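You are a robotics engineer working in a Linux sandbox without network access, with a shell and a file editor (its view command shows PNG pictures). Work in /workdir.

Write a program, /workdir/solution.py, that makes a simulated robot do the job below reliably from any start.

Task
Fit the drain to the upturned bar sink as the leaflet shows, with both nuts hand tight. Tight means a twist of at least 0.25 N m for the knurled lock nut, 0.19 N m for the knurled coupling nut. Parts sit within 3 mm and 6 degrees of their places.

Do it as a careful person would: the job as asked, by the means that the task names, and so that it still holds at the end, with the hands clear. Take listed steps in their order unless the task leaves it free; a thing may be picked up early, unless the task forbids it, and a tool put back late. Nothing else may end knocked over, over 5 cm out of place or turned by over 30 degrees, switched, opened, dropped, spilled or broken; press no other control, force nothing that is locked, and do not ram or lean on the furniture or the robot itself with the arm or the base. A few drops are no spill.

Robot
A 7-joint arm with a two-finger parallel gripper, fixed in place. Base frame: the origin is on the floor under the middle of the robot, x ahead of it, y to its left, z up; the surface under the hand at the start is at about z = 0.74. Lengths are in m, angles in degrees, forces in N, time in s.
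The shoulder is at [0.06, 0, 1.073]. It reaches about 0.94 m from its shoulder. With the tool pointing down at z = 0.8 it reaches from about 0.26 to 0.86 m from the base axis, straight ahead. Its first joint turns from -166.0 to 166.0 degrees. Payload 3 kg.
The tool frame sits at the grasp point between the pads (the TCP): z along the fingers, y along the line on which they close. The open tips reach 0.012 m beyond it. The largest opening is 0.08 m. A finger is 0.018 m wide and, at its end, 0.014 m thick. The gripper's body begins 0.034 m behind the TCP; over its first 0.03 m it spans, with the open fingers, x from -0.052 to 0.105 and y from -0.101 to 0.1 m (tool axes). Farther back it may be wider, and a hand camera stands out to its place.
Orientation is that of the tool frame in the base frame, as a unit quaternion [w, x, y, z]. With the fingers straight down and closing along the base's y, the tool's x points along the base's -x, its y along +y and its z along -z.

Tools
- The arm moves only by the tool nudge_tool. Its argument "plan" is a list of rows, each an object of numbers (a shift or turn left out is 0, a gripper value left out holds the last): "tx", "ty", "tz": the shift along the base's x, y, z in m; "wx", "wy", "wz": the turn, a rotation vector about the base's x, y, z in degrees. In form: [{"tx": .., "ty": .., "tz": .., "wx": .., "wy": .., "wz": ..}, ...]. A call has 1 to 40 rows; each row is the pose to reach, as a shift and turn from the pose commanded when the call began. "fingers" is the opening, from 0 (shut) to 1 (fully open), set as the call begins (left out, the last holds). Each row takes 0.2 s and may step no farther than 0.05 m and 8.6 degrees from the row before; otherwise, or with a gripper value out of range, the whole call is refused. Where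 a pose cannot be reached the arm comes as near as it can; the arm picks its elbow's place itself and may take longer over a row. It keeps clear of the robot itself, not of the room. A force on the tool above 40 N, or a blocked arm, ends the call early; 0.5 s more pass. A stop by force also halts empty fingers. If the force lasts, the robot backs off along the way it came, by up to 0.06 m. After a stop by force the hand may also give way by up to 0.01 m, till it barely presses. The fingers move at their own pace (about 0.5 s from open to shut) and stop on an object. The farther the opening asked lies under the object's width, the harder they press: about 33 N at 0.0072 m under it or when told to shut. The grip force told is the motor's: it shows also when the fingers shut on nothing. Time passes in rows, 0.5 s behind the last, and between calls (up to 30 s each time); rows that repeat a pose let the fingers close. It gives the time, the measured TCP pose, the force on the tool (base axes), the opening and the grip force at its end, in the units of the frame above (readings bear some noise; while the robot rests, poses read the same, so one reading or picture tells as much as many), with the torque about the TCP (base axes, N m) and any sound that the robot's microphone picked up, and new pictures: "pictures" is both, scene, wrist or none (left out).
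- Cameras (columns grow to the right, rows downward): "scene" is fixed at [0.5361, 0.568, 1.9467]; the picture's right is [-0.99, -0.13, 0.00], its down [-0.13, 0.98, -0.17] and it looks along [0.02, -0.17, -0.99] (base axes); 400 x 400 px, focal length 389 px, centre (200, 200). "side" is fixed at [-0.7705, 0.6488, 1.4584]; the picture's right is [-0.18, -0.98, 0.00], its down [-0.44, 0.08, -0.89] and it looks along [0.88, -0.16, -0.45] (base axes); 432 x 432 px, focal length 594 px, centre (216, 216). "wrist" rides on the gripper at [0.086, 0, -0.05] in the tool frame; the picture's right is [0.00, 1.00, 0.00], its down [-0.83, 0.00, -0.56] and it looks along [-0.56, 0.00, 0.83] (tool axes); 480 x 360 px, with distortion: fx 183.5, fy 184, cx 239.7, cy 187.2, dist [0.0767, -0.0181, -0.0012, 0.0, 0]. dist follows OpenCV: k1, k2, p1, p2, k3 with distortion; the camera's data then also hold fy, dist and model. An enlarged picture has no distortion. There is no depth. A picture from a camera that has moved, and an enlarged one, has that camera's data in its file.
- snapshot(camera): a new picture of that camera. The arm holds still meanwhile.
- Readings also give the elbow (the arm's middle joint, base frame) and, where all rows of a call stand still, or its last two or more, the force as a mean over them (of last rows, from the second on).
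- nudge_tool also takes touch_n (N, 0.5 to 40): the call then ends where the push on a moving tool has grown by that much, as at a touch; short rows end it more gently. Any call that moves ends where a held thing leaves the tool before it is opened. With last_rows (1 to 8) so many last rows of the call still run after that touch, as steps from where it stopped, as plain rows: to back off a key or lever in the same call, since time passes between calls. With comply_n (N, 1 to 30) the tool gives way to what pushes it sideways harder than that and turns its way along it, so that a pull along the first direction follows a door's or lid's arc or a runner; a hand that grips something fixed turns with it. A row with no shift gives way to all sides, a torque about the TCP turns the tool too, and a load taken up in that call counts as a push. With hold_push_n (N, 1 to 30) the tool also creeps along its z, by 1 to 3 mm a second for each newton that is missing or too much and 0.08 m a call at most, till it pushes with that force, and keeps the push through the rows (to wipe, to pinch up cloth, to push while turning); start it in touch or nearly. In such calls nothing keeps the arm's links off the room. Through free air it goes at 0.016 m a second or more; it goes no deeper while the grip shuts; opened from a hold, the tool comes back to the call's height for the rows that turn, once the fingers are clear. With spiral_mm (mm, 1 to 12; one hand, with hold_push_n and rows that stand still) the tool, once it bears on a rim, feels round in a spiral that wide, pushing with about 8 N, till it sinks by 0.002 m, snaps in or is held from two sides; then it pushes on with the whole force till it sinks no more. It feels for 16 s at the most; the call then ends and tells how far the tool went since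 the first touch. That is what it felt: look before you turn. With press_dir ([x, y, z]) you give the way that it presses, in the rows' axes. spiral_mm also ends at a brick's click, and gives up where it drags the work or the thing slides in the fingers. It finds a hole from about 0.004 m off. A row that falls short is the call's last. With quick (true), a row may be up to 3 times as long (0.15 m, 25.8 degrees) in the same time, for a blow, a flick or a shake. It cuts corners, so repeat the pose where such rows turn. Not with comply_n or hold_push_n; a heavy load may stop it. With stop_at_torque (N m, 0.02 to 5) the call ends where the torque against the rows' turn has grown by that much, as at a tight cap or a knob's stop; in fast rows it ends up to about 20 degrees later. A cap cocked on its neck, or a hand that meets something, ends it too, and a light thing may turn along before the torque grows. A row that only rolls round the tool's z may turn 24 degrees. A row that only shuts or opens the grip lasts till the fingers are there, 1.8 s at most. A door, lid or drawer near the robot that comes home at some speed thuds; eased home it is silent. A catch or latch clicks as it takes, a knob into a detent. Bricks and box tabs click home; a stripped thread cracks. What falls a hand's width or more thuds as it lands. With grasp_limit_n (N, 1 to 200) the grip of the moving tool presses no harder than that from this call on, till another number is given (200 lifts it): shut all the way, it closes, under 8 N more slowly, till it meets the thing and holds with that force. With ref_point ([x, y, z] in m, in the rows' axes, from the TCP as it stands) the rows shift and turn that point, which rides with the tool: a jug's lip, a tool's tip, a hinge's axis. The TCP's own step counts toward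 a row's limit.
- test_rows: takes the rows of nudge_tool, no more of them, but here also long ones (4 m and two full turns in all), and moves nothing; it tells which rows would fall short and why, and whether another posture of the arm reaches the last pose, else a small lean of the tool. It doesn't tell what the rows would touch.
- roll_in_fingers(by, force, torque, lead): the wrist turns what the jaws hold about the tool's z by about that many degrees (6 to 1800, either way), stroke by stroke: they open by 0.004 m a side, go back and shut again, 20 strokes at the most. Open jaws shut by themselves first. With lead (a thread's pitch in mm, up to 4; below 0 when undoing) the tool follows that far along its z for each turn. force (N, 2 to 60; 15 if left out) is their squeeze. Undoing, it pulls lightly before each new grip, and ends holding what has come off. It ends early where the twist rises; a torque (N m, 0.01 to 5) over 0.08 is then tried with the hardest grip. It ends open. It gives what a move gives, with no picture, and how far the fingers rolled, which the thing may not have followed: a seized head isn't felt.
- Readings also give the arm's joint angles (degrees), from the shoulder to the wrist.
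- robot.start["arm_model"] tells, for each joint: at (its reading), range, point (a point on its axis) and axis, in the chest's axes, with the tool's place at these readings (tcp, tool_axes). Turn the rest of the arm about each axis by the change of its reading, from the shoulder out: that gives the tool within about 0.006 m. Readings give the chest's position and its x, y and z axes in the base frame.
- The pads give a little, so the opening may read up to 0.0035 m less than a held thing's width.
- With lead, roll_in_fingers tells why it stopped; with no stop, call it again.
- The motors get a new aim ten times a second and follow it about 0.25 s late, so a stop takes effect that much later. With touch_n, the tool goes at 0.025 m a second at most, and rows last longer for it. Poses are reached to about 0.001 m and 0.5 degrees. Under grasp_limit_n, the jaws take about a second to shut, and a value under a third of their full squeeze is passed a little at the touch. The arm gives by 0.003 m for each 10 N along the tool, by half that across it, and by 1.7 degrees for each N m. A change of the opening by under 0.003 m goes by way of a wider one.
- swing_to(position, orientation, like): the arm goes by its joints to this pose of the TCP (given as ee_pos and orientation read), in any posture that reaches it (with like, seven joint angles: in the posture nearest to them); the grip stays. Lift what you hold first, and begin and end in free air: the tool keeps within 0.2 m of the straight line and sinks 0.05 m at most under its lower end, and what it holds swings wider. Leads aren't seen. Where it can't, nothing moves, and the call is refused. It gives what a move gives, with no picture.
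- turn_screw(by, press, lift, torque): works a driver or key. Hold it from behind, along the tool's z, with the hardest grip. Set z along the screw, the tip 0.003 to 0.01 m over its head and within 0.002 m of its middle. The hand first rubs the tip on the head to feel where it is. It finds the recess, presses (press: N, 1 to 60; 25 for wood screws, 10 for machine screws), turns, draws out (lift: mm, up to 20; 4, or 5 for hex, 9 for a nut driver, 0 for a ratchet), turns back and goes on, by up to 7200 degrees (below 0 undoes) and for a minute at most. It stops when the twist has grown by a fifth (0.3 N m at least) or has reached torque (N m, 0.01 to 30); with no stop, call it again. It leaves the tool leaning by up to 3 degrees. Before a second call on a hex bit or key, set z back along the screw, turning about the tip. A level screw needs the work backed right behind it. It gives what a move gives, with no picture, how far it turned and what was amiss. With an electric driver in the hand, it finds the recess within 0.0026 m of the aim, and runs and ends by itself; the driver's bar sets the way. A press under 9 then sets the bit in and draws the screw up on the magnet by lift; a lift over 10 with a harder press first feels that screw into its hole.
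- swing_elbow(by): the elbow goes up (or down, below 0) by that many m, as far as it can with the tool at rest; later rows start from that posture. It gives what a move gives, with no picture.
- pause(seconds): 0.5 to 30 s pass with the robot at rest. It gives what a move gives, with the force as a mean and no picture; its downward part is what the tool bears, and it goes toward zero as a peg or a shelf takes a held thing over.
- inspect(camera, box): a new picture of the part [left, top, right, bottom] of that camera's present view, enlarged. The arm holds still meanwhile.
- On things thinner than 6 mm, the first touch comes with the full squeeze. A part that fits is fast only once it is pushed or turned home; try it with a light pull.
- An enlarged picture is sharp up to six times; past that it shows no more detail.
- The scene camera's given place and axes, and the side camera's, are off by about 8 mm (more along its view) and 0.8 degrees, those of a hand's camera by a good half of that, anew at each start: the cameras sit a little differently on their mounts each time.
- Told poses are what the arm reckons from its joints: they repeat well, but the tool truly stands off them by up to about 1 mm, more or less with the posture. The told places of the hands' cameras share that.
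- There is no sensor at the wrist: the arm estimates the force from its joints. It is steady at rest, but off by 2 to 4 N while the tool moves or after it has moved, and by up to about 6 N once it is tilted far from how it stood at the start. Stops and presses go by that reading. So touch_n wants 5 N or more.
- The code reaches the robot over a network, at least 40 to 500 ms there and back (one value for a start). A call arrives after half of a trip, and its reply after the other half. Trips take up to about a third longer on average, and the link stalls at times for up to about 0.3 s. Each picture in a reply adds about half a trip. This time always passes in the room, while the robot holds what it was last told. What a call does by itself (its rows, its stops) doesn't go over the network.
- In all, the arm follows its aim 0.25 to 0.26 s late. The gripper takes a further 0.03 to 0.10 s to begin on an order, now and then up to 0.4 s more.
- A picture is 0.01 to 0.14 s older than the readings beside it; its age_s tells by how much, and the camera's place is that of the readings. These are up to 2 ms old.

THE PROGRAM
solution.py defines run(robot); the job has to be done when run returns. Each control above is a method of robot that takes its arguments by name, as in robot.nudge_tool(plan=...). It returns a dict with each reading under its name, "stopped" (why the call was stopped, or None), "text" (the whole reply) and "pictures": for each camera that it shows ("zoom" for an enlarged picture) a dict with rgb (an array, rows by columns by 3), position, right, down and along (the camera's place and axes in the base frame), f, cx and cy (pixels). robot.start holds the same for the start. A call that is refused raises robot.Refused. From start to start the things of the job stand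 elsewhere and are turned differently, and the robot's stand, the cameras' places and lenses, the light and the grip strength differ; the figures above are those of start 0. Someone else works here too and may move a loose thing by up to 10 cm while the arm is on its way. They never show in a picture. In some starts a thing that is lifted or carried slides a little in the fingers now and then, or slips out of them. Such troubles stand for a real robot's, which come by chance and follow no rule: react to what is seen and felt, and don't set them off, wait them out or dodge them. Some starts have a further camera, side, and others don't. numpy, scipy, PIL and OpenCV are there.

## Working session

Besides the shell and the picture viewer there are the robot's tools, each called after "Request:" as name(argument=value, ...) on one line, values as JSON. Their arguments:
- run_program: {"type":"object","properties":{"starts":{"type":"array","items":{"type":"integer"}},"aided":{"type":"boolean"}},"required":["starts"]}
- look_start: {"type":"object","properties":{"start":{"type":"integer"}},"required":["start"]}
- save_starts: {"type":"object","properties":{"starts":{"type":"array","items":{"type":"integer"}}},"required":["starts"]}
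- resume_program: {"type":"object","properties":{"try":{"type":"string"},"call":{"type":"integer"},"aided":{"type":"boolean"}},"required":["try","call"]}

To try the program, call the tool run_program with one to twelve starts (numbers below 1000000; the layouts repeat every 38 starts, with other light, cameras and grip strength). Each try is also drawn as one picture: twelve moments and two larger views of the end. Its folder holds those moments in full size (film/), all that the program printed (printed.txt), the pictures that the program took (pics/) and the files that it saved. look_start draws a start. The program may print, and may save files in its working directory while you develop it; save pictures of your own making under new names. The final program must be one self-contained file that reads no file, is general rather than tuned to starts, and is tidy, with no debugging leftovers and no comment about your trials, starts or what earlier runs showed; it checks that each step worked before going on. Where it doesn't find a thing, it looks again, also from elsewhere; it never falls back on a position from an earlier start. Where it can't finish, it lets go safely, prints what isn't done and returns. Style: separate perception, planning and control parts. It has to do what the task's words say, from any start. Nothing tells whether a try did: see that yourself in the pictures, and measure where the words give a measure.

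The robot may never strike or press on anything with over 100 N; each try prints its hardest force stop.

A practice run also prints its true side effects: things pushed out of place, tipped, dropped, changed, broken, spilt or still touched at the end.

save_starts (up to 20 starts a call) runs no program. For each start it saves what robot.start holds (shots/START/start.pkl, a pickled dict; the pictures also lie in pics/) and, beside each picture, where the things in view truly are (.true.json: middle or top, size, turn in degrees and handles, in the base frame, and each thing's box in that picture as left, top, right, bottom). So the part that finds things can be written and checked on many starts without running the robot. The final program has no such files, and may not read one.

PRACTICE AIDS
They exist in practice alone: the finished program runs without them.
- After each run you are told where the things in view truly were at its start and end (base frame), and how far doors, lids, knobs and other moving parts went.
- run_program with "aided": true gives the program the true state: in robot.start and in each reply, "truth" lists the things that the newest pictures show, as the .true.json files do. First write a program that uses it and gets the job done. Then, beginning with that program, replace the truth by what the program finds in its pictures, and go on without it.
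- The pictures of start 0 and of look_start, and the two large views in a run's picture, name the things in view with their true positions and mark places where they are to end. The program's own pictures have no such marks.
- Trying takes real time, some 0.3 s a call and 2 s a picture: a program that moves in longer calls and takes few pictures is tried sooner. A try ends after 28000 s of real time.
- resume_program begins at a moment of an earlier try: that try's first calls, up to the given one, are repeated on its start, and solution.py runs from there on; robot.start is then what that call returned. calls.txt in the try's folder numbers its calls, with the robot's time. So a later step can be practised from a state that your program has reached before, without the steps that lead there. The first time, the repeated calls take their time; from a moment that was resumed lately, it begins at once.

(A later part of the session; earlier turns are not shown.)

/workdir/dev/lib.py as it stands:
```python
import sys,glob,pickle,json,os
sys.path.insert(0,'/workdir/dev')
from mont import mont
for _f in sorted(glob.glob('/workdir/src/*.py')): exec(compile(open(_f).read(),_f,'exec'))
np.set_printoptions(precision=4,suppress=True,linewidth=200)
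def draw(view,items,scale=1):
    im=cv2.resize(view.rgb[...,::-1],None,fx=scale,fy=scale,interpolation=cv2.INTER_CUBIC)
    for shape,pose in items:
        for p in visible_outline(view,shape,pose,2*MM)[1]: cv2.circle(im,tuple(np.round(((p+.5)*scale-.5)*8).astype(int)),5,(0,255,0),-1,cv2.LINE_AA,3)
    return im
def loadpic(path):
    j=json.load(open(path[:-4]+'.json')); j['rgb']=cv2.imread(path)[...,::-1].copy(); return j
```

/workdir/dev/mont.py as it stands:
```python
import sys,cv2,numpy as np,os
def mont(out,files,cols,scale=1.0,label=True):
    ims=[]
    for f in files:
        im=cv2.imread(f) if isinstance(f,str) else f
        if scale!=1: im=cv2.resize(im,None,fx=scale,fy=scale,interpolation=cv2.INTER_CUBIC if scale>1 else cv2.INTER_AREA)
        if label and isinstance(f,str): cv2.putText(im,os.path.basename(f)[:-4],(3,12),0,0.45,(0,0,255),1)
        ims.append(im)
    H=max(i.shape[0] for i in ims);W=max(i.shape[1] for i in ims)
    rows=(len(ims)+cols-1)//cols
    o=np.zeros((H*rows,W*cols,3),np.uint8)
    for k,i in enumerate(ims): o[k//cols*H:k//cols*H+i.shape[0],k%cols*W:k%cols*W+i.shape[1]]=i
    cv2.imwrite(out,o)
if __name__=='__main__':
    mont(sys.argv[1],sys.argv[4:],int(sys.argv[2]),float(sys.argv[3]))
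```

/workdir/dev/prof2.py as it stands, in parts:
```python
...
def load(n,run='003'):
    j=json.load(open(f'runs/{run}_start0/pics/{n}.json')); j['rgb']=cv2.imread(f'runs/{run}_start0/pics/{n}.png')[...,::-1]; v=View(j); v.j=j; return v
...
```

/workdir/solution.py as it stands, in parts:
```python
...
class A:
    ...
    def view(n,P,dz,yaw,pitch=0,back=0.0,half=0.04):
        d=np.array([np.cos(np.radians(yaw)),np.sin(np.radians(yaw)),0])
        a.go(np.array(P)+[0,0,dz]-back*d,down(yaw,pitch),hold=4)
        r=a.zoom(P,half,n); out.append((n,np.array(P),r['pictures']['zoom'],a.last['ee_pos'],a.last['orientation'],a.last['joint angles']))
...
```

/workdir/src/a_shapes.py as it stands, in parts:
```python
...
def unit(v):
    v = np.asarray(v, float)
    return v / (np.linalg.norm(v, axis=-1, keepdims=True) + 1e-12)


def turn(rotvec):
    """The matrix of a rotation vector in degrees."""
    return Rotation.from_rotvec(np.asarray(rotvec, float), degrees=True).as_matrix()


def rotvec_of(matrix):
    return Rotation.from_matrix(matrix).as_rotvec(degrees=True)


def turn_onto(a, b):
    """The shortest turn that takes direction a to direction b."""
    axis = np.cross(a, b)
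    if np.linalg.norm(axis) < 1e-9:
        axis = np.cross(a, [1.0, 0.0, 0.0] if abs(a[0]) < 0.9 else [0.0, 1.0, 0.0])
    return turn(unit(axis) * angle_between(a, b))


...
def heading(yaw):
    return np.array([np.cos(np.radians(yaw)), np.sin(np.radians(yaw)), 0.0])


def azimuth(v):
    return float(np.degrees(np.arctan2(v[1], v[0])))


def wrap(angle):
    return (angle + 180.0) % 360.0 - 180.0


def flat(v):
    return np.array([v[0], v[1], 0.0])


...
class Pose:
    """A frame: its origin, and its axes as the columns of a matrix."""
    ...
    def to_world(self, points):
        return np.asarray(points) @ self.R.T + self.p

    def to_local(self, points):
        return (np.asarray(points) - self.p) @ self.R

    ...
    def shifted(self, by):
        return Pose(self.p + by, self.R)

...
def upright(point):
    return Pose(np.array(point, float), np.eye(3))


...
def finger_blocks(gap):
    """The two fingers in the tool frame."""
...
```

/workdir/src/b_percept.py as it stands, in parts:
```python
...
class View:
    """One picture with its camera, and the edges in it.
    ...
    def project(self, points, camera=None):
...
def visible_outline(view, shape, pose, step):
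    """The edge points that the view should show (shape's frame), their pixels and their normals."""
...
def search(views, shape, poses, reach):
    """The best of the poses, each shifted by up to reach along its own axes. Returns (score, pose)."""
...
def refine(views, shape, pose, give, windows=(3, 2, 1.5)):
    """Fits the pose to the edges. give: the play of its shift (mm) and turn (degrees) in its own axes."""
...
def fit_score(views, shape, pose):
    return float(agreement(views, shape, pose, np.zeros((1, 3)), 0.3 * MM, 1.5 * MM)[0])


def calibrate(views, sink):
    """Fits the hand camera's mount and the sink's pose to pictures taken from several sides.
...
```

View /workdir/dev/a.png

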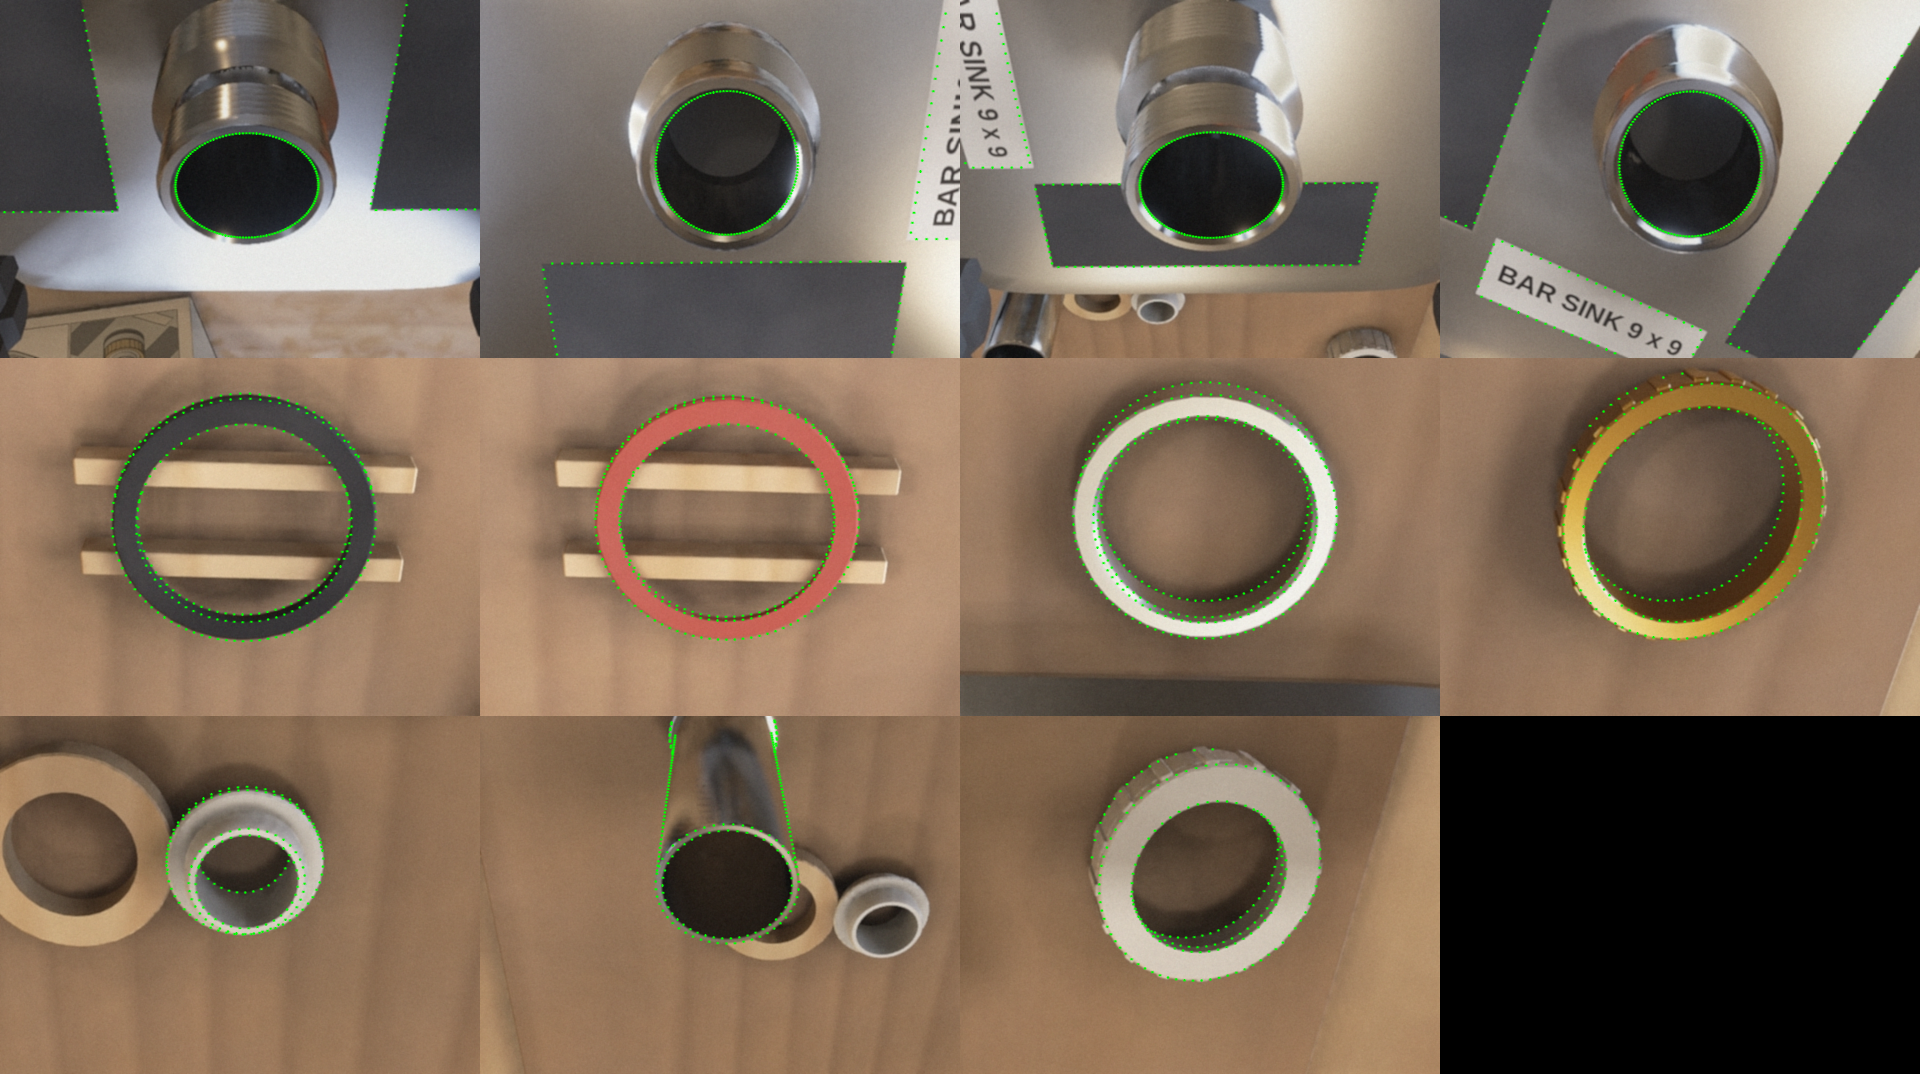

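```bash
cd /workdir; cat > src/c_plan.py <<'E'
# ======================================================================================
# Planning
# ======================================================================================

def hand_axes(yaw, lean=0.0):
    """The tool's axes with the hand camera facing yaw and the fingers leaning forward that way."""
    return turn(yaw * UP) @ turn([0, -lean, 0]) @ np.diag([-1.0, 1.0, -1.0])


class Kinematics:
    """The arm's joints, from the model that the robot gives of itself."""
    MARGIN = 4.0

    def __init__(self, start):
        model, chest = start["arm_model"], np.array(start["chest position"])
        self.at = np.array(model["at"], float)
        self.low, self.high = np.array(model["range"], float).T + [[self.MARGIN], [-self.MARGIN]]
        self.points = np.array(model["point"]) + chest
        self.axes = unit(model["axis"])
        self.tool = Pose(np.array(model["tcp"]) + chest, Rotation.from_matrix(np.array(model["tool_axes"]).T).as_matrix())
        self.shoulder = self.points[1]

    def forward(self, joints):
        """The tool's pose, and a point on each joint's axis with that axis."""
        rotations = turn(self.axes * (joints - self.at)[:, None])
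        link, points, axes = upright(np.zeros(3)), [], []
        for point, axis, rotation in zip(self.points, self.axes, rotations):
            points.append(link.to_world(point))
            axes.append(link.R @ axis)
            link = link @ Pose(point - rotation @ point, rotation)
        return link @ self.tool, np.array(points), np.array(axes)

    def solve(self, pose, like):
        """Joint angles near like that reach the pose with the elbow up, or None."""
        joints = np.array(like, float)
        low = np.maximum(self.low, [-360, -360, -360, 31, -360, -360, -360])
        for count in range(60):
            tool, points, axes = self.forward(joints)
            error = np.r_[pose.p - tool.p, 0.3 * np.radians(rotvec_of(pose.R @ tool.R.T))]
            if np.linalg.norm(error) < 0.3 * MM and count > 4:
                return joints
            jacobian = np.vstack([np.cross(axes, tool.p - points).T, 0.3 * axes.T])
            jacobian[:, (joints <= low) | (joints >= self.high)] *= 0.2
            inverse = jacobian.T @ np.linalg.inv(jacobian @ jacobian.T + 2e-4 * np.eye(6))
            ease = np.zeros(7)
            ease[2] = -0.5 * np.radians(joints[2]) * (count < 12)
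            step = np.degrees(inverse @ error + ease - inverse @ (jacobian @ ease))
            joints = np.clip(joints + step * min(1, 20 / (np.abs(step).max() + 1e-9)), low, self.high)
        return None

    def posture(self, pose):
        """The plain posture for a pose: elbow up, forearm toward the wrist. None if out of reach."""
        wrist = pose.p - 0.21 * pose.axis
        first = azimuth(wrist - self.shoulder)
        yaw = azimuth(np.cross(pose.R[:, 1], UP))
        last = wrap(first - yaw + 45) - 45
        return self.solve(pose, [first, 25, 0, 100, 0, 55, np.clip(last, self.low[6], self.high[6])])


E
cat > dev/t2.py <<'E'
exec(open('/workdir/dev/lib.py').read())
import time
st=pickle.load(open('shots/0/start.pkl','rb')); K=Kinematics(st)
print(K.forward(np.array([55.9, 23.2, -5.7, 107.0, 2.6, 49.8, 4.1]))[0], st['pictures']['wrist']['position'])
w=View(st['pictures']['wrist']).told; print(K.tool.inverse()@w)
for S in ([0.357,0.385],[0.286,0.456],[0.463,0.491],[0.463,0.562],[0.499,0.527]):
    c=np.array([*S,0.908]); az=azimuth(c-K.shoulder); print(S,round(az))
    for sg in (1,-1):
      q=K.posture(Pose(c+0.1*UP,hand_axes(az+sg*70,0)))
      for l in (20,40,60,78): q=K.solve(Pose(c+0.1*UP*(l<70),hand_axes(az+sg*70,l)),q)
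      q0=q
      for rel in (70,50,30,10,-10,70,90,110,130):
        if rel==70:q=q0
        if q is None: continue
        q=K.solve(Pose(c,hand_axes(az+sg*rel,78)),q)
        if S in ([0.357,0.385],[0.463,0.562]): print('   ',sg*rel,None if q is None else q.round(0),None if q is None else K.forward(q)[1][[3,4,6],2])
for lean in (0,10,20,30,40,50):
    for r in np.arange(0.76,0.93,0.005):
        if K.posture(Pose(K.shoulder*[1,1,0]+r*heading(60)+0.757*UP,hand_axes(60,lean))) is None: print(lean,r-0.005); break
E
time python3 dev/t2.py
```

```text
Pose(p=array([0.4634, 0.4908, 0.9404]), R=array([[-0.7086, -0.7056,  0.005 ],
       [-0.7056,  0.7086, -0.0009],
       [-0.0029, -0.0042, -1.    ]])) [0.1815 0.4914 1.2159]
Pose(p=array([ 0.0861, -0.0005, -0.0506]), R=array([[ 0.0005, -0.8277, -0.5612],
       [ 1.    ,  0.0001,  0.0008],
       [-0.0006, -0.5612,  0.8277]]))
[0.357, 0.385] 52
    70 [  30.   20.   -0.  136.   83.   80. -155.] [1.343  1.0291 0.9288]
    50 [  32.   13.    1.  146.  105.   72. -160.] [1.3621 1.0319 0.9288]
    30 [  38.    8.    1.  154.  132.   65. -167.] [1.374  1.0349 0.9288]
    10 None None
    70 [  30.   20.   -0.  136.   83.   80. -155.] [1.343  1.0291 0.9288]
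    90 [  30.   27.    0.  123.   64.   91. -152.] [1.3169 1.0273 0.9288]
    110 [  32.   35.    1.  108.   50.  102. -152.] [1.2849 1.0271 0.9288]
    130 [  35.   43.    1.   93.   36.  114. -155.] [1.249  1.0289 0.9288]
numpy/linalg/_linalg.py:2431: RuntimeWarning: invalid value encountered in det
  r = _umath_linalg.det(a, signature=signature)
Traceback (most recent call last):
  File "/workdir/dev/t2.py", line 10, in <module>
    for l in (20,40,60,78): q=K.solve(Pose(c+0.1*UP*(l<70),hand_axes(az+sg*70,l)),q)
                              ~~~~~~~^^^^^^^^^^^^^^^^^^^^^^^^^^^^^^^^^^^^^^^^^^^^^^^
  File "/workdir/src/c_plan.py", line 39, in solve
    error = np.r_[pose.p - tool.p, 0.3 * np.radians(rotvec_of(pose.R @ tool.R.T))]
                                                    ~~~~~~~~~^^^^^^^^^^^^^^^^^^^
  File "/workdir/src/a_shapes.py", line 33, in rotvec_of
    return Rotation.from_matrix(matrix).as_rotvec(degrees=True)
           ~~~~~~~~~~~~~~~~~~~~^^^^^^^^
  File "scipy/spatial/transform/_rotation.pyx", line 1159, in scipy.spatial.transform._rotation.Rotation.from_matrix
numpy.linalg.LinAlgError: SVD did not converge

real	0m0.421s
user	0m0.549s
sys	0m0.039s
```

```bash
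cd /workdir; sed -i 's/for sg in (1,-1):/for sg in (1,):/; s/(70,50,30,10,-10,70,90,110,130)/(70,50,30,20,10,0,-10,70,90,110,130,150)/; s/if S in (\[0.357,0.385\],\[0.463,0.562\]): print/if S in ([0.357,0.385],[0.463,0.562],[0.463,0.491]): print/' dev/t2.py; time python3 dev/t2.py
```

```text
Pose(p=array([0.4634, 0.4908, 0.9404]), R=array([[-0.7086, -0.7056,  0.005 ],
       [-0.7056,  0.7086, -0.0009],
       [-0.0029, -0.0042, -1.    ]])) [0.1815 0.4914 1.2159]
Pose(p=array([ 0.0861, -0.0005, -0.0506]), R=array([[ 0.0005, -0.8277, -0.5612],
       [ 1.    ,  0.0001,  0.0008],
       [-0.0006, -0.5612,  0.8277]]))
[0.357, 0.385] 52
    70 [  30.   20.   -0.  136.   83.   80. -155.] [1.343  1.0291 0.9288]
    50 [  32.   13.    1.  146.  105.   72. -160.] [1.3621 1.0319 0.9288]
    30 [  38.    8.    1.  154.  132.   65. -167.] [1.374  1.0349 0.9288]
    20 [  42.    7.    1.  156.  148.   63. -171.] [1.3776 1.0361 0.9288]
    10 None None
    70 [  30.   20.   -0.  136.   83.   80. -155.] [1.343  1.0291 0.9288]
    90 [  30.   27.    0.  123.   64.   91. -152.] [1.3169 1.0273 0.9288]
    110 [  32.   35.    1.  108.   50.  102. -152.] [1.2849 1.0271 0.9288]
    130 [  35.   43.    1.   93.   36.  114. -155.] [1.249  1.0289 0.9288]
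    150 [  41.   50.    1.   80.   23.  125. -161.] [1.2139 1.0326 0.9288]
[0.286, 0.456] 64
[0.463, 0.491] 51
    70 [  33.   36.    0.  108.   85.   78. -143.] [1.2813 1.0199 0.9288]
    50 [  36.   29.    1.  120.  107.   66. -150.] [1.3105 1.0254 0.9288]
    30 [  41.   24.    1.  127.  133.   56. -159.] [1.3272 1.0316 0.9288]
    20 [  45.   23.    1.  128.  148.   53. -165.] [1.3318 1.0344 0.9288]
    10 None None
    70 [  33.   36.    0.  108.   85.   78. -143.] [1.2813 1.0199 0.9288]
    90 [  32.   45.    0.   91.   69.   93. -139.] [1.2369 1.016  0.9288]
    110 [  33.   58.    1.   67.   56.  111. -136.] [1.1693 1.0129 0.9288]
    130 None None
[0.463, 0.562] 54
    70 [  39.   43.    1.   95.   85.   78. -138.] [1.2476 1.0146 0.9288]
    50 [  41.   35.    1.  108.  106.   63. -145.] [1.2828 1.0215 0.9288]
    30 [  46.   31.    1.  115.  132.   52. -155.] [1.3018 1.0295 0.9288]
    20 [  50.   30.    1.  117.  147.   48. -162.] [1.3067 1.0332 0.9288]
    10 None None
    70 [  39.   43.    1.   95.   85.   78. -138.] [1.2476 1.0146 0.9288]
    90 [  37.   55.    0.   75.   70.   95. -132.] [1.1889 1.0088 0.9288]
    110 None None
[0.499, 0.527] 50
0 0.795
10 0.8300000000000001
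20 0.8550000000000001
30 0.8750000000000001
40 0.8850000000000001
50 0.8850000000000001
real	0m0.699s
user	0m0.805s
sys	0m0.047s
```

```bash
cd /workdir; cat > src/d_control.py <<'E'
# ======================================================================================
# Control
# ======================================================================================

class Arm:
    """Moves the hand and keeps the last readings."""
    ROW_TIME = 0.2
    MOST_ROWS = 36

    def __init__(self, robot):
        self.robot = robot
        self.kinematics = Kinematics(robot.start)
        self.read(robot.start)

    def read(self, reply):
        w, x, y, z = reply["orientation"]
        self.pose = Pose(np.array(reply["ee_pos"], float), Rotation.from_quat([x, y, z, w]).as_matrix())
        self.joints = np.array(reply["joint angles"], float)
        self.force = np.array(reply.get("mean force", reply["contact_force"]), float)
        self.gap, self.stopped, self.reply = reply["finger_gap"], reply["stopped"], reply

    def call(self, tool, **arguments):
        self.read(getattr(self.robot, tool)(**arguments))
        return self.reply

    def nudge(self, steps, **options):
        """Runs (shift, turn) steps, each counted from the pose commanded before the call."""
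        names = ("tx", "ty", "tz", "wx", "wy", "wz")
        return self.call("nudge_tool", plan=[dict(zip(names, map(float, np.r_[s, w]))) for s, w in steps], **options)

    def follow(self, waypoints, speed=0.2, spin=40.0, rest=0, **options):
        """Goes through the poses in straight lines. Returns whether nothing stopped it."""
        path, last = [], self.pose
        for goal in waypoints:
            shift, rotvec = goal.p - last.p, rotvec_of(goal.R @ last.R.T)
            count = int(np.ceil(max(np.linalg.norm(shift) / speed, np.linalg.norm(rotvec) / spin, 1e-6) / self.ROW_TIME))
            path += [Pose(last.p + shift * k / count, turn(rotvec * k / count) @ last.R) for k in range(1, count + 1)]
            last = goal
        base = self.pose
        while path:
            steps = []
            while path and len(steps) < self.MOST_ROWS and (not steps or np.linalg.norm(steps[-1][1]) < 150):
                last = path.pop(0)
                steps.append((last.p - base.p, rotvec_of(last.R @ base.R.T)))
            self.nudge(steps + steps[-1:] * (0 if path else rest), **options)
            if self.stopped or "out of reach" in self.reply["text"]:
                return False
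            base = last
        return True

    def shift(self, by, speed=0.05, rest=0, **options):
        return self.follow([self.pose.shifted(by)], speed, rest=rest, **options)

    def settle(self, pose, within=0.2 * MM):
        """Trims the last bit of a move in free air."""
        for _ in range(4):
            if np.linalg.norm(pose.p - self.pose.p) < within and np.linalg.norm(rotvec_of(pose.R @ self.pose.R.T)) < 0.3:
                break
            self.follow([pose], 0.05, rest=2)

    def hold_still(self, rows=3, **options):
        return self.nudge([(np.zeros(3), np.zeros(3))] * rows, **options)

    def open(self, gap=FULL_GAP):
        self.hold_still(2, fingers=float(np.clip(gap / FULL_GAP, 0, 1)))

    def grip(self, force):
        self.hold_still(7, fingers=0.0, grasp_limit_n=float(force))


class Eye:
    """The hand camera."""

    def __init__(self, robot, arm):
        self.robot, self.arm = robot, arm
        self.lens = View(robot.start["pictures"]["wrist"])
        self.told_on_tool = arm.kinematics.tool.inverse() @ self.lens.told
        self.mount = upright(np.zeros(3))

    def view_of(self, picture, screens=()):
        hand = [(block, self.arm.pose) for block in finger_blocks(self.arm.gap) + [PALM]]
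        return View(picture, self.mount, hand + list(screens))

    def whole(self, screens=()):
        return self.view_of(self.robot.snapshot(camera="wrist")["pictures"]["wrist"], screens)

    def close_up(self, points, screens=()):
        """An enlarged picture round the points."""
        xy = self.lens.project(np.array(points), self.arm.pose @ self.told_on_tool @ self.mount)
        middle, half = (xy.max(axis=0) + xy.min(axis=0)) / 2, (xy.max(axis=0) - xy.min(axis=0)) / 2
        half = self.lens.size / 2 * np.clip((half / (self.lens.size / 2)).max(), 1 / 6, 1)
        middle = np.clip(middle, half, self.lens.size - half)
        box = [int(v) for v in np.r_[middle - half, middle + half]]
        return self.view_of(self.robot.inspect(camera="wrist", box=box)["pictures"]["zoom"], screens)


def round_about(shape, pose, margin):
    """Points that frame a round thing."""
    return pose.to_world([(shape.radius + margin) * heading(a) + side * (shape.height / 2 + margin / 2) * UP
                          for a in range(0, 360, 30) for side in (-1, 1)])


E
cat > dev/dbg.py <<'E'

# ---- debugging harness (development only) ----
import pickle as _pk
np.set_printoptions(precision=2,suppress=True,linewidth=200)
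_STD=('t','ee_pos','orientation','contact_force','moment','finger_gap','gripper_force','joint angles','elbow','chest position','chest axes',"joints allow a turn about the tool's z of",'mean force')
_call=Arm.call
def _traced(self,tool,**a):
    r=_call(self,tool,**a)
    o={k:(round(v,3) if isinstance(v,float) else v) for k,v in a.items() if k not in('plan','position','orientation','like')}
    print(f"   [{r['t']:.0f}] {tool[:5]} n{len(a.get('plan',[]))} {o or ''} p{np.round(self.pose.p*1000,1)} F{self.force.round(1)} Mz{r['moment'][2]} g{self.gap*1000:.1f}/{r['gripper_force']} j3 {self.joints[2]:.0f}",r['stopped'] or '',' | '.join(x for x in r['text'].split('\n') if x.split(':')[0] not in _STD))
    return r
Arm.call=_traced
_n=[0]
def show(view,items,tag=''):
    im=view.rgb[...,::-1].copy()
    for shape,pose in items:
        for p in visible_outline(view,shape,pose,2*MM)[1]: cv2.circle(im,tuple(np.round(p*8).astype(int)),5,(0,255,0),-1,cv2.LINE_AA,3)
    _n[0]+=1; cv2.imwrite(f'd{_n[0]:03d}_{tag}.png',im)
def truth(robot,name):
    r=robot.snapshot(camera='scene')
    for t in r.get('truth',[]):
        if t['name']==name: return t
E
cat > dev/exp1.py <<'E'
def calib(arm,eye,guess):
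    az=azimuth(guess.p-arm.kinematics.shoulder); views=[]
    arm.follow([Pose(guess.p+0.15*UP,hand_axes(az))])
    for yaw,lean,back,up in ((0,0,-0.04,0.10),(0,28,0.03,0.07),(80,0,0,0.04),(80,-20,-0.06,0.08),(-70,0,0,0.04),(0,0,0,0.04)):
        arm.follow([Pose(guess.p+up*UP-back*heading(az+yaw),hand_axes(az+yaw,lean))],rest=3)
        views.append(eye.close_up(guess.to_world([(x,y,z) for x in(-.06,.06) for y in (-.06,.06) for z in (-0.047,)]+[(0,0,0.02)])))
    eye.mount,sink,e=calibrate(views,guess)
    print('mount',eye.mount.p*1000,rotvec_of(eye.mount.R),'sink',sink.p*1000,rotvec_of(sink.R),e)
    for v in views: show(v,[(SINK,sink)],'cal')
    return sink
def look(eye,S,pose,reach,give,screens=(),tag=''):
    v=eye.close_up(round_about(S,pose,8*MM),screens)
    s,p=search([v],S,[pose],reach); p=refine([v],S,p,give); show(v,[(S,p)],tag)
    print(S.name,tag,round(s,2),round(fit_score([v],S,p),2),p.p*1000,p.axis*57.3)
    return p
def pick(arm,eye,S,t,yaw,force,below,board,lean=0):
    pose=upright(t['centre']); R=hand_axes(yaw,lean)
    arm.follow([Pose(flat(arm.pose.p)+0.96*UP,arm.pose.R),Pose(flat(pose.p)+0.96*UP,R),Pose(pose.p+(S.height/2+0.04)*UP,R)],rest=3,fingers=1.0)
    pose=look(eye,S,pose,[6*MM,6*MM,3*MM],(3,3,3,3,3,0),tag='hover')
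    g=pose.p+below*UP; g[2]=max(g[2],board+13.5*MM)
    arm.follow([Pose(g+0.01*UP,R)],0.08,rest=2); arm.follow([Pose(g,R)],0.03,rest=2); arm.settle(Pose(g,R))
    pose=look(eye,S,pose,[3*MM]*3,(3,3,3,3,3,0),tag='down')
    print('rel',arm.pose.to_local(pose.p)*1000)
    arm.grip(force); held=arm.pose.inverse()@pose
    arm.shift(0.04*UP,rest=3)
    pose=look(eye,S,arm.pose@held,[4*MM]*3,(3,3,3,6,6,0),tag='held'); held=arm.pose.inverse()@pose
    print('held',held.p*1000,held.axis*57.3)
    return held
def over(arm,eye,S,held,sink,yaw,height,lean=0):
    R=hand_axes(yaw,lean); p=sink.p+(height+S.height/2)*UP-R@held.p
    arm.follow([Pose(flat(arm.pose.p)+max(0.96,p[2]+0.02)*UP,arm.pose.R),Pose(flat(p)+max(0.96,p[2]+0.02)*UP,R),Pose(p,R)],rest=3); arm.settle(Pose(p,R))
    pose=look(eye,S,arm.pose@held,[4*MM]*3,(3,3,3,6,6,0),[(SINK,sink)],tag='over'); held=arm.pose.inverse()@pose
    print('held',held.p*1000,held.axis*57.3)
    v=eye.close_up(sink.to_world([(x,y,z) for x in(-.05,.05) for y in (-.05,.05) for z in (-0.047,0)]),[(S,pose)])
    s2=refine([v],SINK,sink,(1,1,1,0,0,0.2)); print('sink again',(s2.p-sink.p)*1000); show(v,[(SINK,s2),(S,pose)],'sink')
    R=turn_onto(pose.axis,UP)@arm.pose.R; p=s2.p+(height+S.height/2)*UP-R@held.p
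    arm.settle(Pose(p,R),0.15*MM)
    return held
def run(robot):
    arm=Arm(robot); eye=Eye(robot,arm); T={t['name']:t for t in robot.start['truth']}
    sink=calib(arm,eye,Pose(np.array([*T['bar sink']['centre'][:2],0.907]),turn(-45*UP)))
    board=sink.p[2]-SINK.HEIGHT; floor=sink.p[2]-0.048
    for S,force in ((GASKET,2),(FIBRE_RING,5),(PRESSURE_RING,15),(LOCK_NUT,15)):
        held=pick(arm,eye,S,T[S.name],45,force,0.004,board,lean=10 if S is LOCK_NUT else 0)
        held=over(arm,eye,S,held,sink,45,0.012)
        z=max(sink.p[2]-0.031,floor+S.height/2+held.p[2]+0.001)
        arm.shift((z-arm.pose.p[2])*UP,0.02,rest=2,touch_n=6)
        look(eye,S,arm.pose@held,[4*MM]*3,(3,3,3,6,6,0),[(SINK,sink)],tag='low')
        arm.open(0.07); arm.follow([Pose(sink.p+0.03*UP,hand_axes(45))],0.06,rest=3)
        look(eye,S,upright([*sink.p[:2],floor+S.height/2]),[2*MM,2*MM,10*MM],(3,3,3,6,6,0),[(SINK,sink)],tag='placed')
        floor+=S.height
        print(truth(robot,S.name))
E
cat > dev/build.sh <<'E'
#!/bin/bash
# build.sh [extra files]: solution.py = src/*.py + extras
cd /workdir; cat src/*.py "$@" > solution.py; python3 -c "compile(open('solution.py').read(),'s','exec')"
E
chmod +x dev/build.sh; dev/build.sh dev/dbg.py dev/exp1.py
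```

```text
(no output)
```

Request:
run_program(starts=[0], aided=true)

```text
start 0: the program ran to its end; ended at 166 s after 123 calls; force stops 7, the hardest at 49 N; side effects: none; picture: runs/008_start0/film.png
truly, at the start (base frame, m): rubber gasket middle [0.237, 0.619, 0.759], turned -45.0 degrees; fibre friction ring middle [0.173, 0.711, 0.758], turned -45.0 degrees; pressure ring middle [0.354, 0.645, 0.753], turned -140.0 degrees; flanged washer middle [0.612, 0.3, 0.758], turned -147.0 degrees; chrome tailpiece middle [0.523, 0.303, 0.794], turned -41.0 degrees; knurled lock nut middle [0.317, 0.772, 0.755], turned -99.0 degrees; knurled coupling nut middle [0.768, 0.354, 0.757], turned -105.0 degrees; bar sink middle [0.463, 0.491, 0.828], turned -45.0 degrees
truly, at the end (base frame, m): rubber gasket middle [0.463, 0.492, 0.861], turned -45.0 degrees; fibre friction ring middle [0.463, 0.491, 0.863], turned -45.0 degrees; pressure ring middle [0.354, 0.645, 0.753], turned -140.0 degrees; flanged washer middle [0.612, 0.3, 0.758], turned -147.0 degrees; chrome tailpiece middle [0.523, 0.303, 0.794], turned -41.0 degrees; knurled lock nut middle [0.463, 0.491, 0.886], turned -100.0 degrees; knurled coupling nut middle [0.768, 0.354, 0.757], turned -105.0 degrees; bar sink middle [0.463, 0.491, 0.828], turned -45.0 degrees; drain job board middle [0.456, 0.484, 0.749], turned -45.0 degrees
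tops so far: 7, the hardest at 49 N
   [145] nudge n8  p[317.1 772.2 802. ] F[-0.   0.3 -1.5] Mz0.35 g56.5/13.2 j3 -1  stops so far: 7, the hardest at 49 N
knurled lock nut held 0.68 0.8 [316.88 771.5  795.63] [-0.07 -0.17 57.3 ]
held [ 1.73 -0.35  6.17] [ -9.61  -0.05 -56.49]
   [149] nudge n16  p[464.5 492.5 930.9] F[-0.7 -0.2 -0.6] Mz0.09 g56.5/13.5 j3 -2  stops so far: 7, the hardest at 49 N
   [150] nudge n3  p[464.3 492.5 931.8] F[-0.5  0.  -0.8] Mz0.03 g56.5/12.5 j3 -2  stops so far: 7, the hardest at 49 N
   [152] nudge n3  p[464.2 492.7 931.3] F[-0.2  0.5  0. ] Mz-0.01 g56.5/12.2 j3 -3  stops so far: 7, the hardest at 49 N
   [153] nudge n3  p[464.5 492.6 931.6] F[-0.3 -0.2 -0.6] Mz0.03 g56.5/13.0 j3 -2  stops so far: 7, the hardest at 49 N
   [154] nudge n3  p[464.5 492.6 931.7] F[-0.5 -0.6 -0.8] Mz0.02 g56.5/12.7 j3 -2  stops so far: 7, the hardest at 49 N
knurled lock nut over 0.64 0.76 [463.81 490.91 925.65] [ 7.03  6.92 56.44]
held [ 1.66 -0.71  6.06] [ -9.62  -0.07 -56.49]
sink again [ 0.16 -0.06  0.49]
   [156] nudge n4  p[463.7 491.3 932.3] F[ 0.   1.1 -0.4] Mz-0.04 g56.5/13.0 j3 -3  stops so far: 7, the hardest at 49 N
   [157] nudge n3  p[464.2 491.6 931.5] F[ 0.   1.3 -0.4] Mz0.05 g56.5/13.7 j3 -3  stops so far: 7, the hardest at 49 N
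   [158] nudge n3  p[463.2 492.6 932.2] F[-0.4  1.2 -1.4] Mz0.03 g56.5/13.1 j3 -3  stops so far: 7, the hardest at 49 N
   [159] nudge n3  p[463.5 491.3 931.5] F[-0.1  1.4 -0.7] Mz0.06 g56.5/13.3 j3 -3  stops so far: 7, the hardest at 49 N
   [162] nudge n14 {'touch_n': 6} p[463.7 491.7 893.6] F[0.4 0.  1.6] Mz0.3 g56.5/13.3 j3 -4 stopped in row 12: the force on the tool changed by as much as was asked; the commanded pose now lies on the row's line, as far along as the tool got stops so far: 7, the hardest at 49 N | stopped in row 12: the force on the tool changed by as much as was asked; the commanded pose now lies on the row's line, as far along as the tool got
knurled lock nut low 0.54 0.64 [463.35 490.65 887.33] [ 0.1   0.11 57.3 ]
   [163] nudge n2 {'fingers': 0.875} p[463.7 491.7 893.6] F[0.3 0.7 1. ] Mz0.29 g70.6/0.1 j3 -4  stops so far: 7, the hardest at 49 N
   [165] nudge n7  p[464.  491.2 936.9] F[ 0.   0.5 -0.4] Mz-0.14 g70.6/0.0 j3 -4  stops so far: 7, the hardest at 49 N
knurled lock nut placed 0.71 0.72 [463.17 490.4  887.96] [ 0.83  0.65 57.29]
{'name': 'knurled lock nut', 'centre': [0.463, 0.491, 0.886], 'size': [0.057, 0.057, 0.013], 'yaw': -100.0, 'tilt': 0, 'foot_top_z': [0.88, 0.893]}
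```

```bash
cd /workdir; R=runs/008_start0; sed 's/stops so far[^|]*//; s/; the commanded pose.*//' $R/printed.txt | cut -c1-210 | head -100; python3 dev/mont.py dev/a.png 6 0.66 $(ls $R/d0*.png | tail -n +7)
```

```text
   [2] nudge n7  p[ 463.   491.1 1057.7] F[0.2 0.  0.4] Mz0.1 g80.0/0.1 j3 -4  
   [4] nudge n5  p[ 488.5  522.2 1006.3] F[0.4 0.2 0.6] Mz0.1 g80.0/0.2 j3 -4  
   [6] nudge n7  p[444.1 467.2 976.8] F[-0.8  1.  -0.3] Mz0.07 g80.0/0.1 j3 -3  
   [9] nudge n14  p[462.8 491.2 947.2] F[0.6 0.3 0.8] Mz0.11 g80.0/0.1 j3 8  
   [11] nudge n6  p[424.1 536.6 986.7] F[1.1 0.8 1. ] Mz0.1 g80.0/0.1 j3 5  
   [16] nudge n22  p[463.5 490.9 947.3] F[-0.6  0.5  0.2] Mz-0.02 g80.0/0.0 j3 -13  
   [19] nudge n12  p[462.1 491.4 947.3] F[ 0.3  0.2 -0.2] Mz0.28 g80.0/0.0 j3 -4  
mount [-1.74  4.03  1.03] [0.37 0.1  0.45] sink [463.53 491.04 906.88] [  0.     0.   -45.08] 0.450653033225634
   [24] nudge n15 {'fingers': 1.0} p[237.3 618.8 800.3] F[0.  0.9 0.9] Mz-0.07 g80.0/0.2 j3 2  
rubber gasket hover 0.52 0.69 [237.59 618.62 758.84] [ 0.61  0.63 57.29]
   [26] nudge n4  p[237.5 618.7 773. ] F[1.  0.8 0.4] Mz0.18 g80.0/0.1 j3 2  
   [27] nudge n4  p[237.7 618.3 763.1] F[0.5 1.3 0.6] Mz0.04 g80.0/0.0 j3 1  
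   [28] nudge n3  p[237.8 618.1 762.1] F[0.9 0.7 0.7] Mz0.08 g80.0/0.0 j3 2  
   [29] nudge n3  p[237.5 619.3 763.1] F[0.9 0.7 0.2] Mz-0.01 g80.0/0.0 j3 2  
   [31] nudge n3  p[237.8 618.2 763.2] F[0.6 1.7 0. ] Mz0.08 g80.0/0.1 j3 1  
   [32] nudge n3  p[237.6 619.3 762.2] F[0.3 0.7 0.6] Mz0.16 g80.0/0.1 j3 2  
rubber gasket down 0.55 0.77 [237.5  618.51 758.91] [ 0.43  0.41 57.3 ]
rel [ 0.62 -0.5   3.29]
   [36] nudge n7 {'fingers': 0.0, 'grasp_limit_n': 2.0} p[237.5 619.2 762.6] F[0.2 0.6 0.6] Mz0.16 g31.8/1.6 j3 2  
   [38] nudge n8  p[237.6 618.6 802.2] F[-0.2  0.3 -0.5] Mz0.16 g31.8/1.9 j3 2  
rubber gasket held 0.16 0.24 [239.05 615.88 798.78] [ 0.02  1.25 57.29]
held [ 0.9  -2.96  3.41] [ -0.88   1.12 -57.28]
   [42] nudge n15  p[462.  493.7 923.9] F[-0.2  0.  -0.4] Mz0.18 g31.8/1.3 j3 -5  
   [43] nudge n3  p[461.8 494.7 924. ] F[-0.3 -0.5 -0.4] Mz0.12 g31.8/1.9 j3 -5  
   [44] nudge n3  p[462.  493.1 924. ] F[-0.1  0.1  0.1] Mz0.11 g31.8/1.9 j3 -5  
   [46] nudge n3  p[462.  494.  924.1] F[-0.8 -0.2 -0.1] Mz-0.01 g31.8/1.6 j3 -5  
   [47] nudge n3  p[462.2 493.9 924.1] F[-1.2 -0.3 -0. ] Mz0.0 g31.8/1.9 j3 -5  
rubber gasket over 0.15 0.25 [460.9  495.29 920.43] [-0.44  1.21 57.29]
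held [-0.06  1.93  3.66] [ -0.74   0.72 -57.29]
sink again [-0.06  0.03  0.36]
   [48] nudge n3  p[464.9 489.6 924.7] F[-1.1  0.6  0. ] Mz0.06 g31.8/2.4 j3 -5  
   [49] nudge n15 {'touch_n': 6} p[465.1 489.9 919.3] F[-0.9 -0.1  2.6] Mz0.01 g31.8/1.2 j3 -5 stopped in row 4: the force on the tool changed by as much as was asked
rubber gasket low 0.12 0.15 [465.27 495.82 913.61] [ 0.61 -0.66 57.29]
   [51] nudge n2 {'fingers': 0.875} p[465.1 489.9 919.3] F[-0.4 -0.   1.5] Mz0.03 g69.8/0.1 j3 -4  
   [52] nudge n5  p[462.8 490.6 937.3] F[ 1.3  0.2 -0.9] Mz0.12 g69.8/0.0 j3 -5  
rubber gasket placed 0.65 0.67 [463.27 491.9  860.21] [-0.55 -0.26 57.3 ]
{'name': 'rubber gasket', 'centre': [0.463, 0.492, 0.861], 'size': [0.058, 0.058, 0.004], 'yaw': -45.0, 'tilt': 0, 'foot_top_z': [0.859, 0.862]}
   [57] nudge n19 {'fingers': 1.0} p[173.4 710.7 798.6] F[1.  0.8 1. ] Mz-0.04 g79.8/0.1 j3 3  
fibre friction ring hover 0.61 0.76 [173.9  710.31 758.2 ] [ 0.27  0.17 57.3 ]
   [59] nudge n4  p[174.7 710.6 772.2] F[0.7 1.  1.6] Mz0.21 g79.8/0.0 j3 3  
   [60] nudge n4  p[173.5 710.5 762.7] F[0.8 0.6 1.1] Mz0.13 g79.8/0.0 j3 3  
   [61] nudge n3  p[173.5 710.4 762.6] F[0.8 0.7 1. ] Mz0.12 g79.8/0.0 j3 3  
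   [62] nudge n3  p[174.5 710.1 762.2] F[-0.   0.7  0.7] Mz0.08 g79.8/0.0 j3 3  
   [64] nudge n3  p[173.6 709.9 762.2] F[1.  0.2 0.3] Mz0.02 g79.8/0.0 j3 3  
   [65] nudge n3  p[173.7 710.4 762.6] F[0.9 0.4 0.6] Mz0.0 g79.8/0.0 j3 3  
fibre friction ring down 0.59 0.83 [173.78 710.47 758.25] [ 0.46  0.35 57.3 ]
rel [-0.12  0.01  4.35]
   [68] nudge n7 {'fingers': 0.0, 'grasp_limit_n': 5.0} p[173.7 710.4 762.6] F[0.8 0.2 0.5] Mz-0.02 g57.8/4.5 j3 3  
   [71] nudge n8  p[173.4 710.5 802.8] F[-0.1  0.6  0. ] Mz0.01 g57.8/4.5 j3 3  
fibre friction ring held 0.59 0.8 [173.62 710.27 798.23] [ 0.55  0.42 57.3 ]
held [-0.01 -0.31  4.57] [ -0.49  -0.26 -57.3 ]
   [75] nudge n18  p[463.7 490.9 923.9] F[ 0.3 -0.  -0.5] Mz0.19 g57.8/4.3 j3 -5  
   [76] nudge n3  p[463.4 491.9 923.7] F[ 0.4  0.2 -0. ] Mz0.09 g57.8/4.7 j3 -4  
   [77] nudge n3  p[463.5 490.9 925. ] F[ 0.2  0.6 -0.5] Mz0.03 g57.8/4.4 j3 -4  
   [78] nudge n3  p[463.5 491.  925. ] F[-0.1  0.7 -0.2] Mz0.07 g57.8/4.7 j3 -5  
   [80] nudge n3  p[462.7 491.1 923.1] F[ 0.5  1.1 -0.2] Mz0.04 g57.8/4.2 j3 -4  
fibre friction ring over 0.53 0.75 [462.79 490.78 918.79] [ 0.64  0.21 57.3 ]
held [ 0.16 -0.29  4.31] [ -0.6   -0.31 -57.3 ]
sink again [-0.21 -0.18  0.13]
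   [81] nudge n3  p[463.7 492.  924.5] F[-0.4  1.1 -0.4] Mz-0.01 g57.8/4.7 j3 -5  
   [82] nudge n3  p[462.9 491.  924.6] F[-0.1  0.9 -0.2] Mz-0.07 g57.8/4.8 j3 -5  
   [84] nudge n3  p[463.  491.  924.6] F[-0.7  1.   0.2] Mz-0.07 g57.8/4.1 j3 -4  
   [85] nudge n3  p[462.6 490.9 923.2] F[-0.6  1.   0.7] Mz-0.07 g57.8/4.8 j3 -4  
   [88] nudge n14 {'touch_n': 6} p[462.8 490.8 876.5] F[ 0.9 -1.   1.7] Mz0.12 g57.8/5.2 j3 -4  
fibre friction ring low 0.44 0.66 [463.68 491.42 871.34] [-0.27  0.36 57.3 ]
   [89] nudge n2 {'fingers': 0.875} p[462.9 490.9 876.6] F[ 0.9 -1.   1.5] Mz0.13 g69.8/0.0 j3 -4  
   [92] nudge n9  p[463.5 491.1 936.3] F[ 0.4  0.6 -0.4] Mz-0.17 g69.8/0.0 j3 -4  
fibre friction ring placed 0.72 0.77 [463.24 490.61 863.3 ] [ 2.03  2.23 57.22]
{'name': 'fibre friction ring', 'centre': [0.463, 0.491, 0.863], 'size': [0.058, 0.058, 0.002], 'yaw': -45.0, 'tilt': 0, 'foot_top_z': [0.862, 0.864]}
   [95] nudge n14 {'fingers': 1.0} p[354.2 645.4 824.9] F[-0.6 -0.3  1.2] Mz-0.09 g79.7/0.1 j3 -1 stopped in row 12: the force on the tool passed its limit at 40 N (the readings are from after the stop)
pressure ring hover 0.53 0.69 [354.21 644.6  752.83] [ 0.09  0.03 57.3 ]
   [96] nudge n6  p[358.6 646.2 818.5] F[0.3 1.4 1. ] Mz0.08 g79.7/0.1 j3 -3 stopped in row 4: the force on the tool passed its limit at 43 N (the readings are from after the stop)
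   [98] nudge n12  p[360.  647.3 815.5] F[-0.1  1.7  0.8] Mz-0.12 g79.7/0.0 j3 -4 stopped in row 6: the force on the tool passed its limit at 44 N (the readings are from after the stop)
   [99] nudge n8  p[361.5 647.5 814. ] F[0.4 0.3 0.1] Mz0.09 g79.7/0.1 j3 -4 stopped in row 4: the force on the tool passed its limit at 46 N (the readings are from after the stop)
   [100] nudge n8  p[361.3 649.  813.8] F[-0.1  0.3  0.3] Mz-0.09 g79.7/0.0 j3 -4 stopped in row 4: the force on the tool passed its limit at 44 N (the readings are from after the stop)
   [102] nudge n8  p[363.2 649.1 812.2] F[ 1.7  0.4 -0.4] Mz0.1 g79.7/0.0 j3 -5 stopped in row 5: the force on the tool passed its limit at 46 N (the readings are from after the stop)
   [103] nudge n8  p[362.7 650.3 811.7] F[1.  0.2 0.1] Mz0.05 g79.7/0.0 j3 -4 stopped in row 5: the force on the tool passed its limit at 49 N (the readings are from after the stop)
pressure ring down 0.53 0.69 [353.21 644.84 753.77] [ 0.    0.16 57.3 ]
rel [12.38 10.67 56.64]
   [109] nudge n7 {'fingers': 0.0, 'grasp_limit_n': 15.0} p[360.6 650.6 812.1] F[-0.2  1.1  1.2] Mz0.04 g0.0/0.1 j3 -4  
   [111] nudge n8  p[361.  651.1 852.3] F[0.1 0.6 0.2] Mz-0.08 g0.0/0.1 j3 -4  
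pressure ring held 0.05 0.06 [351.31 640.48 787.84] [-0.18  0.82 57.29]
held [16.15  7.19 63.63] [ -2.05  -6.69 -56.87]
   [115] nudge n13  p[479.7 497.5 986.7] F[0.6 0.6 0.7] Mz0.11 g0.0/0.0 j3 -3  
   [116] nudge n3  p[479.7 497.7 986.7] F[-0.3 -0.1  1. ] Mz0.05 g0.0/0.0 j3 -3  
   [117] nudge n3  p[480.7 496.5 986.9] F[-0.5  0.   0.9] Mz0.05 g0.0/0.1 j3 -4  
   [118] nudge n3  p[479.8 497.5 986.9] F[0.4 0.6 0.2] Mz0.04 g0.0/0.0 j3 -3  
   [119] nudge n3  p[479.8 497.4 987. ] F[ 0.5  0.5 -0.5] Mz0.07 g0.0/0.0 j3 -3  
pressure ring over 0.06 0.08 [458.69 487.77 918.4 ] [ 7.8  -4.45 56.59]
held [21.94  7.62 68.6 ] [ -2.53  -8.25 -56.65]
sink again [-0.18 -0.4   0.18]
   [121] nudge n4  p[475.  505.8 993.4] F[ 1.  -0.   0.5] Mz0.09 g0.0/0.0 j3 -8  
   [125] nudge n16 {'touch_n': 6} p[475.4 505.8 937.9] F[0.9 1.1 1.3] Mz0.09 g0.0/0.1 j3 -7  
pressure ring low 0.42 0.58 [463.66 491.38 863.31] [-0.12 -0.66 57.3 ]
   [126] nudge n2 {'fingers': 0.875} p[475.4 505.8 937.9] F[1.  1.  1.4] Mz0.1 g69.6/0.1 j3 -7  
   [128] nudge n5  p[462.8 491.1 937.5] F[-0.   1.3  0.2] Mz0.05 g69.6/0.2 j3 -4  
pressure ring placed 0.46 0.49 [463.37 490.76 859.37] [-0.71 -0.69 57.29]
{'name': 'pressure ring', 'centre': [0.354, 0.645, 0.753], 'size': [0.058, 0.058, 0.009], 'yaw': -140.0, 'tilt': 0, 'foot_top_z': [0.749, 0.758]}
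   [132] nudge n16 {'fingers': 1.0} p[317.3 772.3 800.9] F[0.2 0.2 0.7] Mz0.02 g79.5/0.0 j3 -1  
knurled lock nut hover 0.68 0.78 [317.1  771.58 755.95] [-0.1  -0.13 57.3 ]
```

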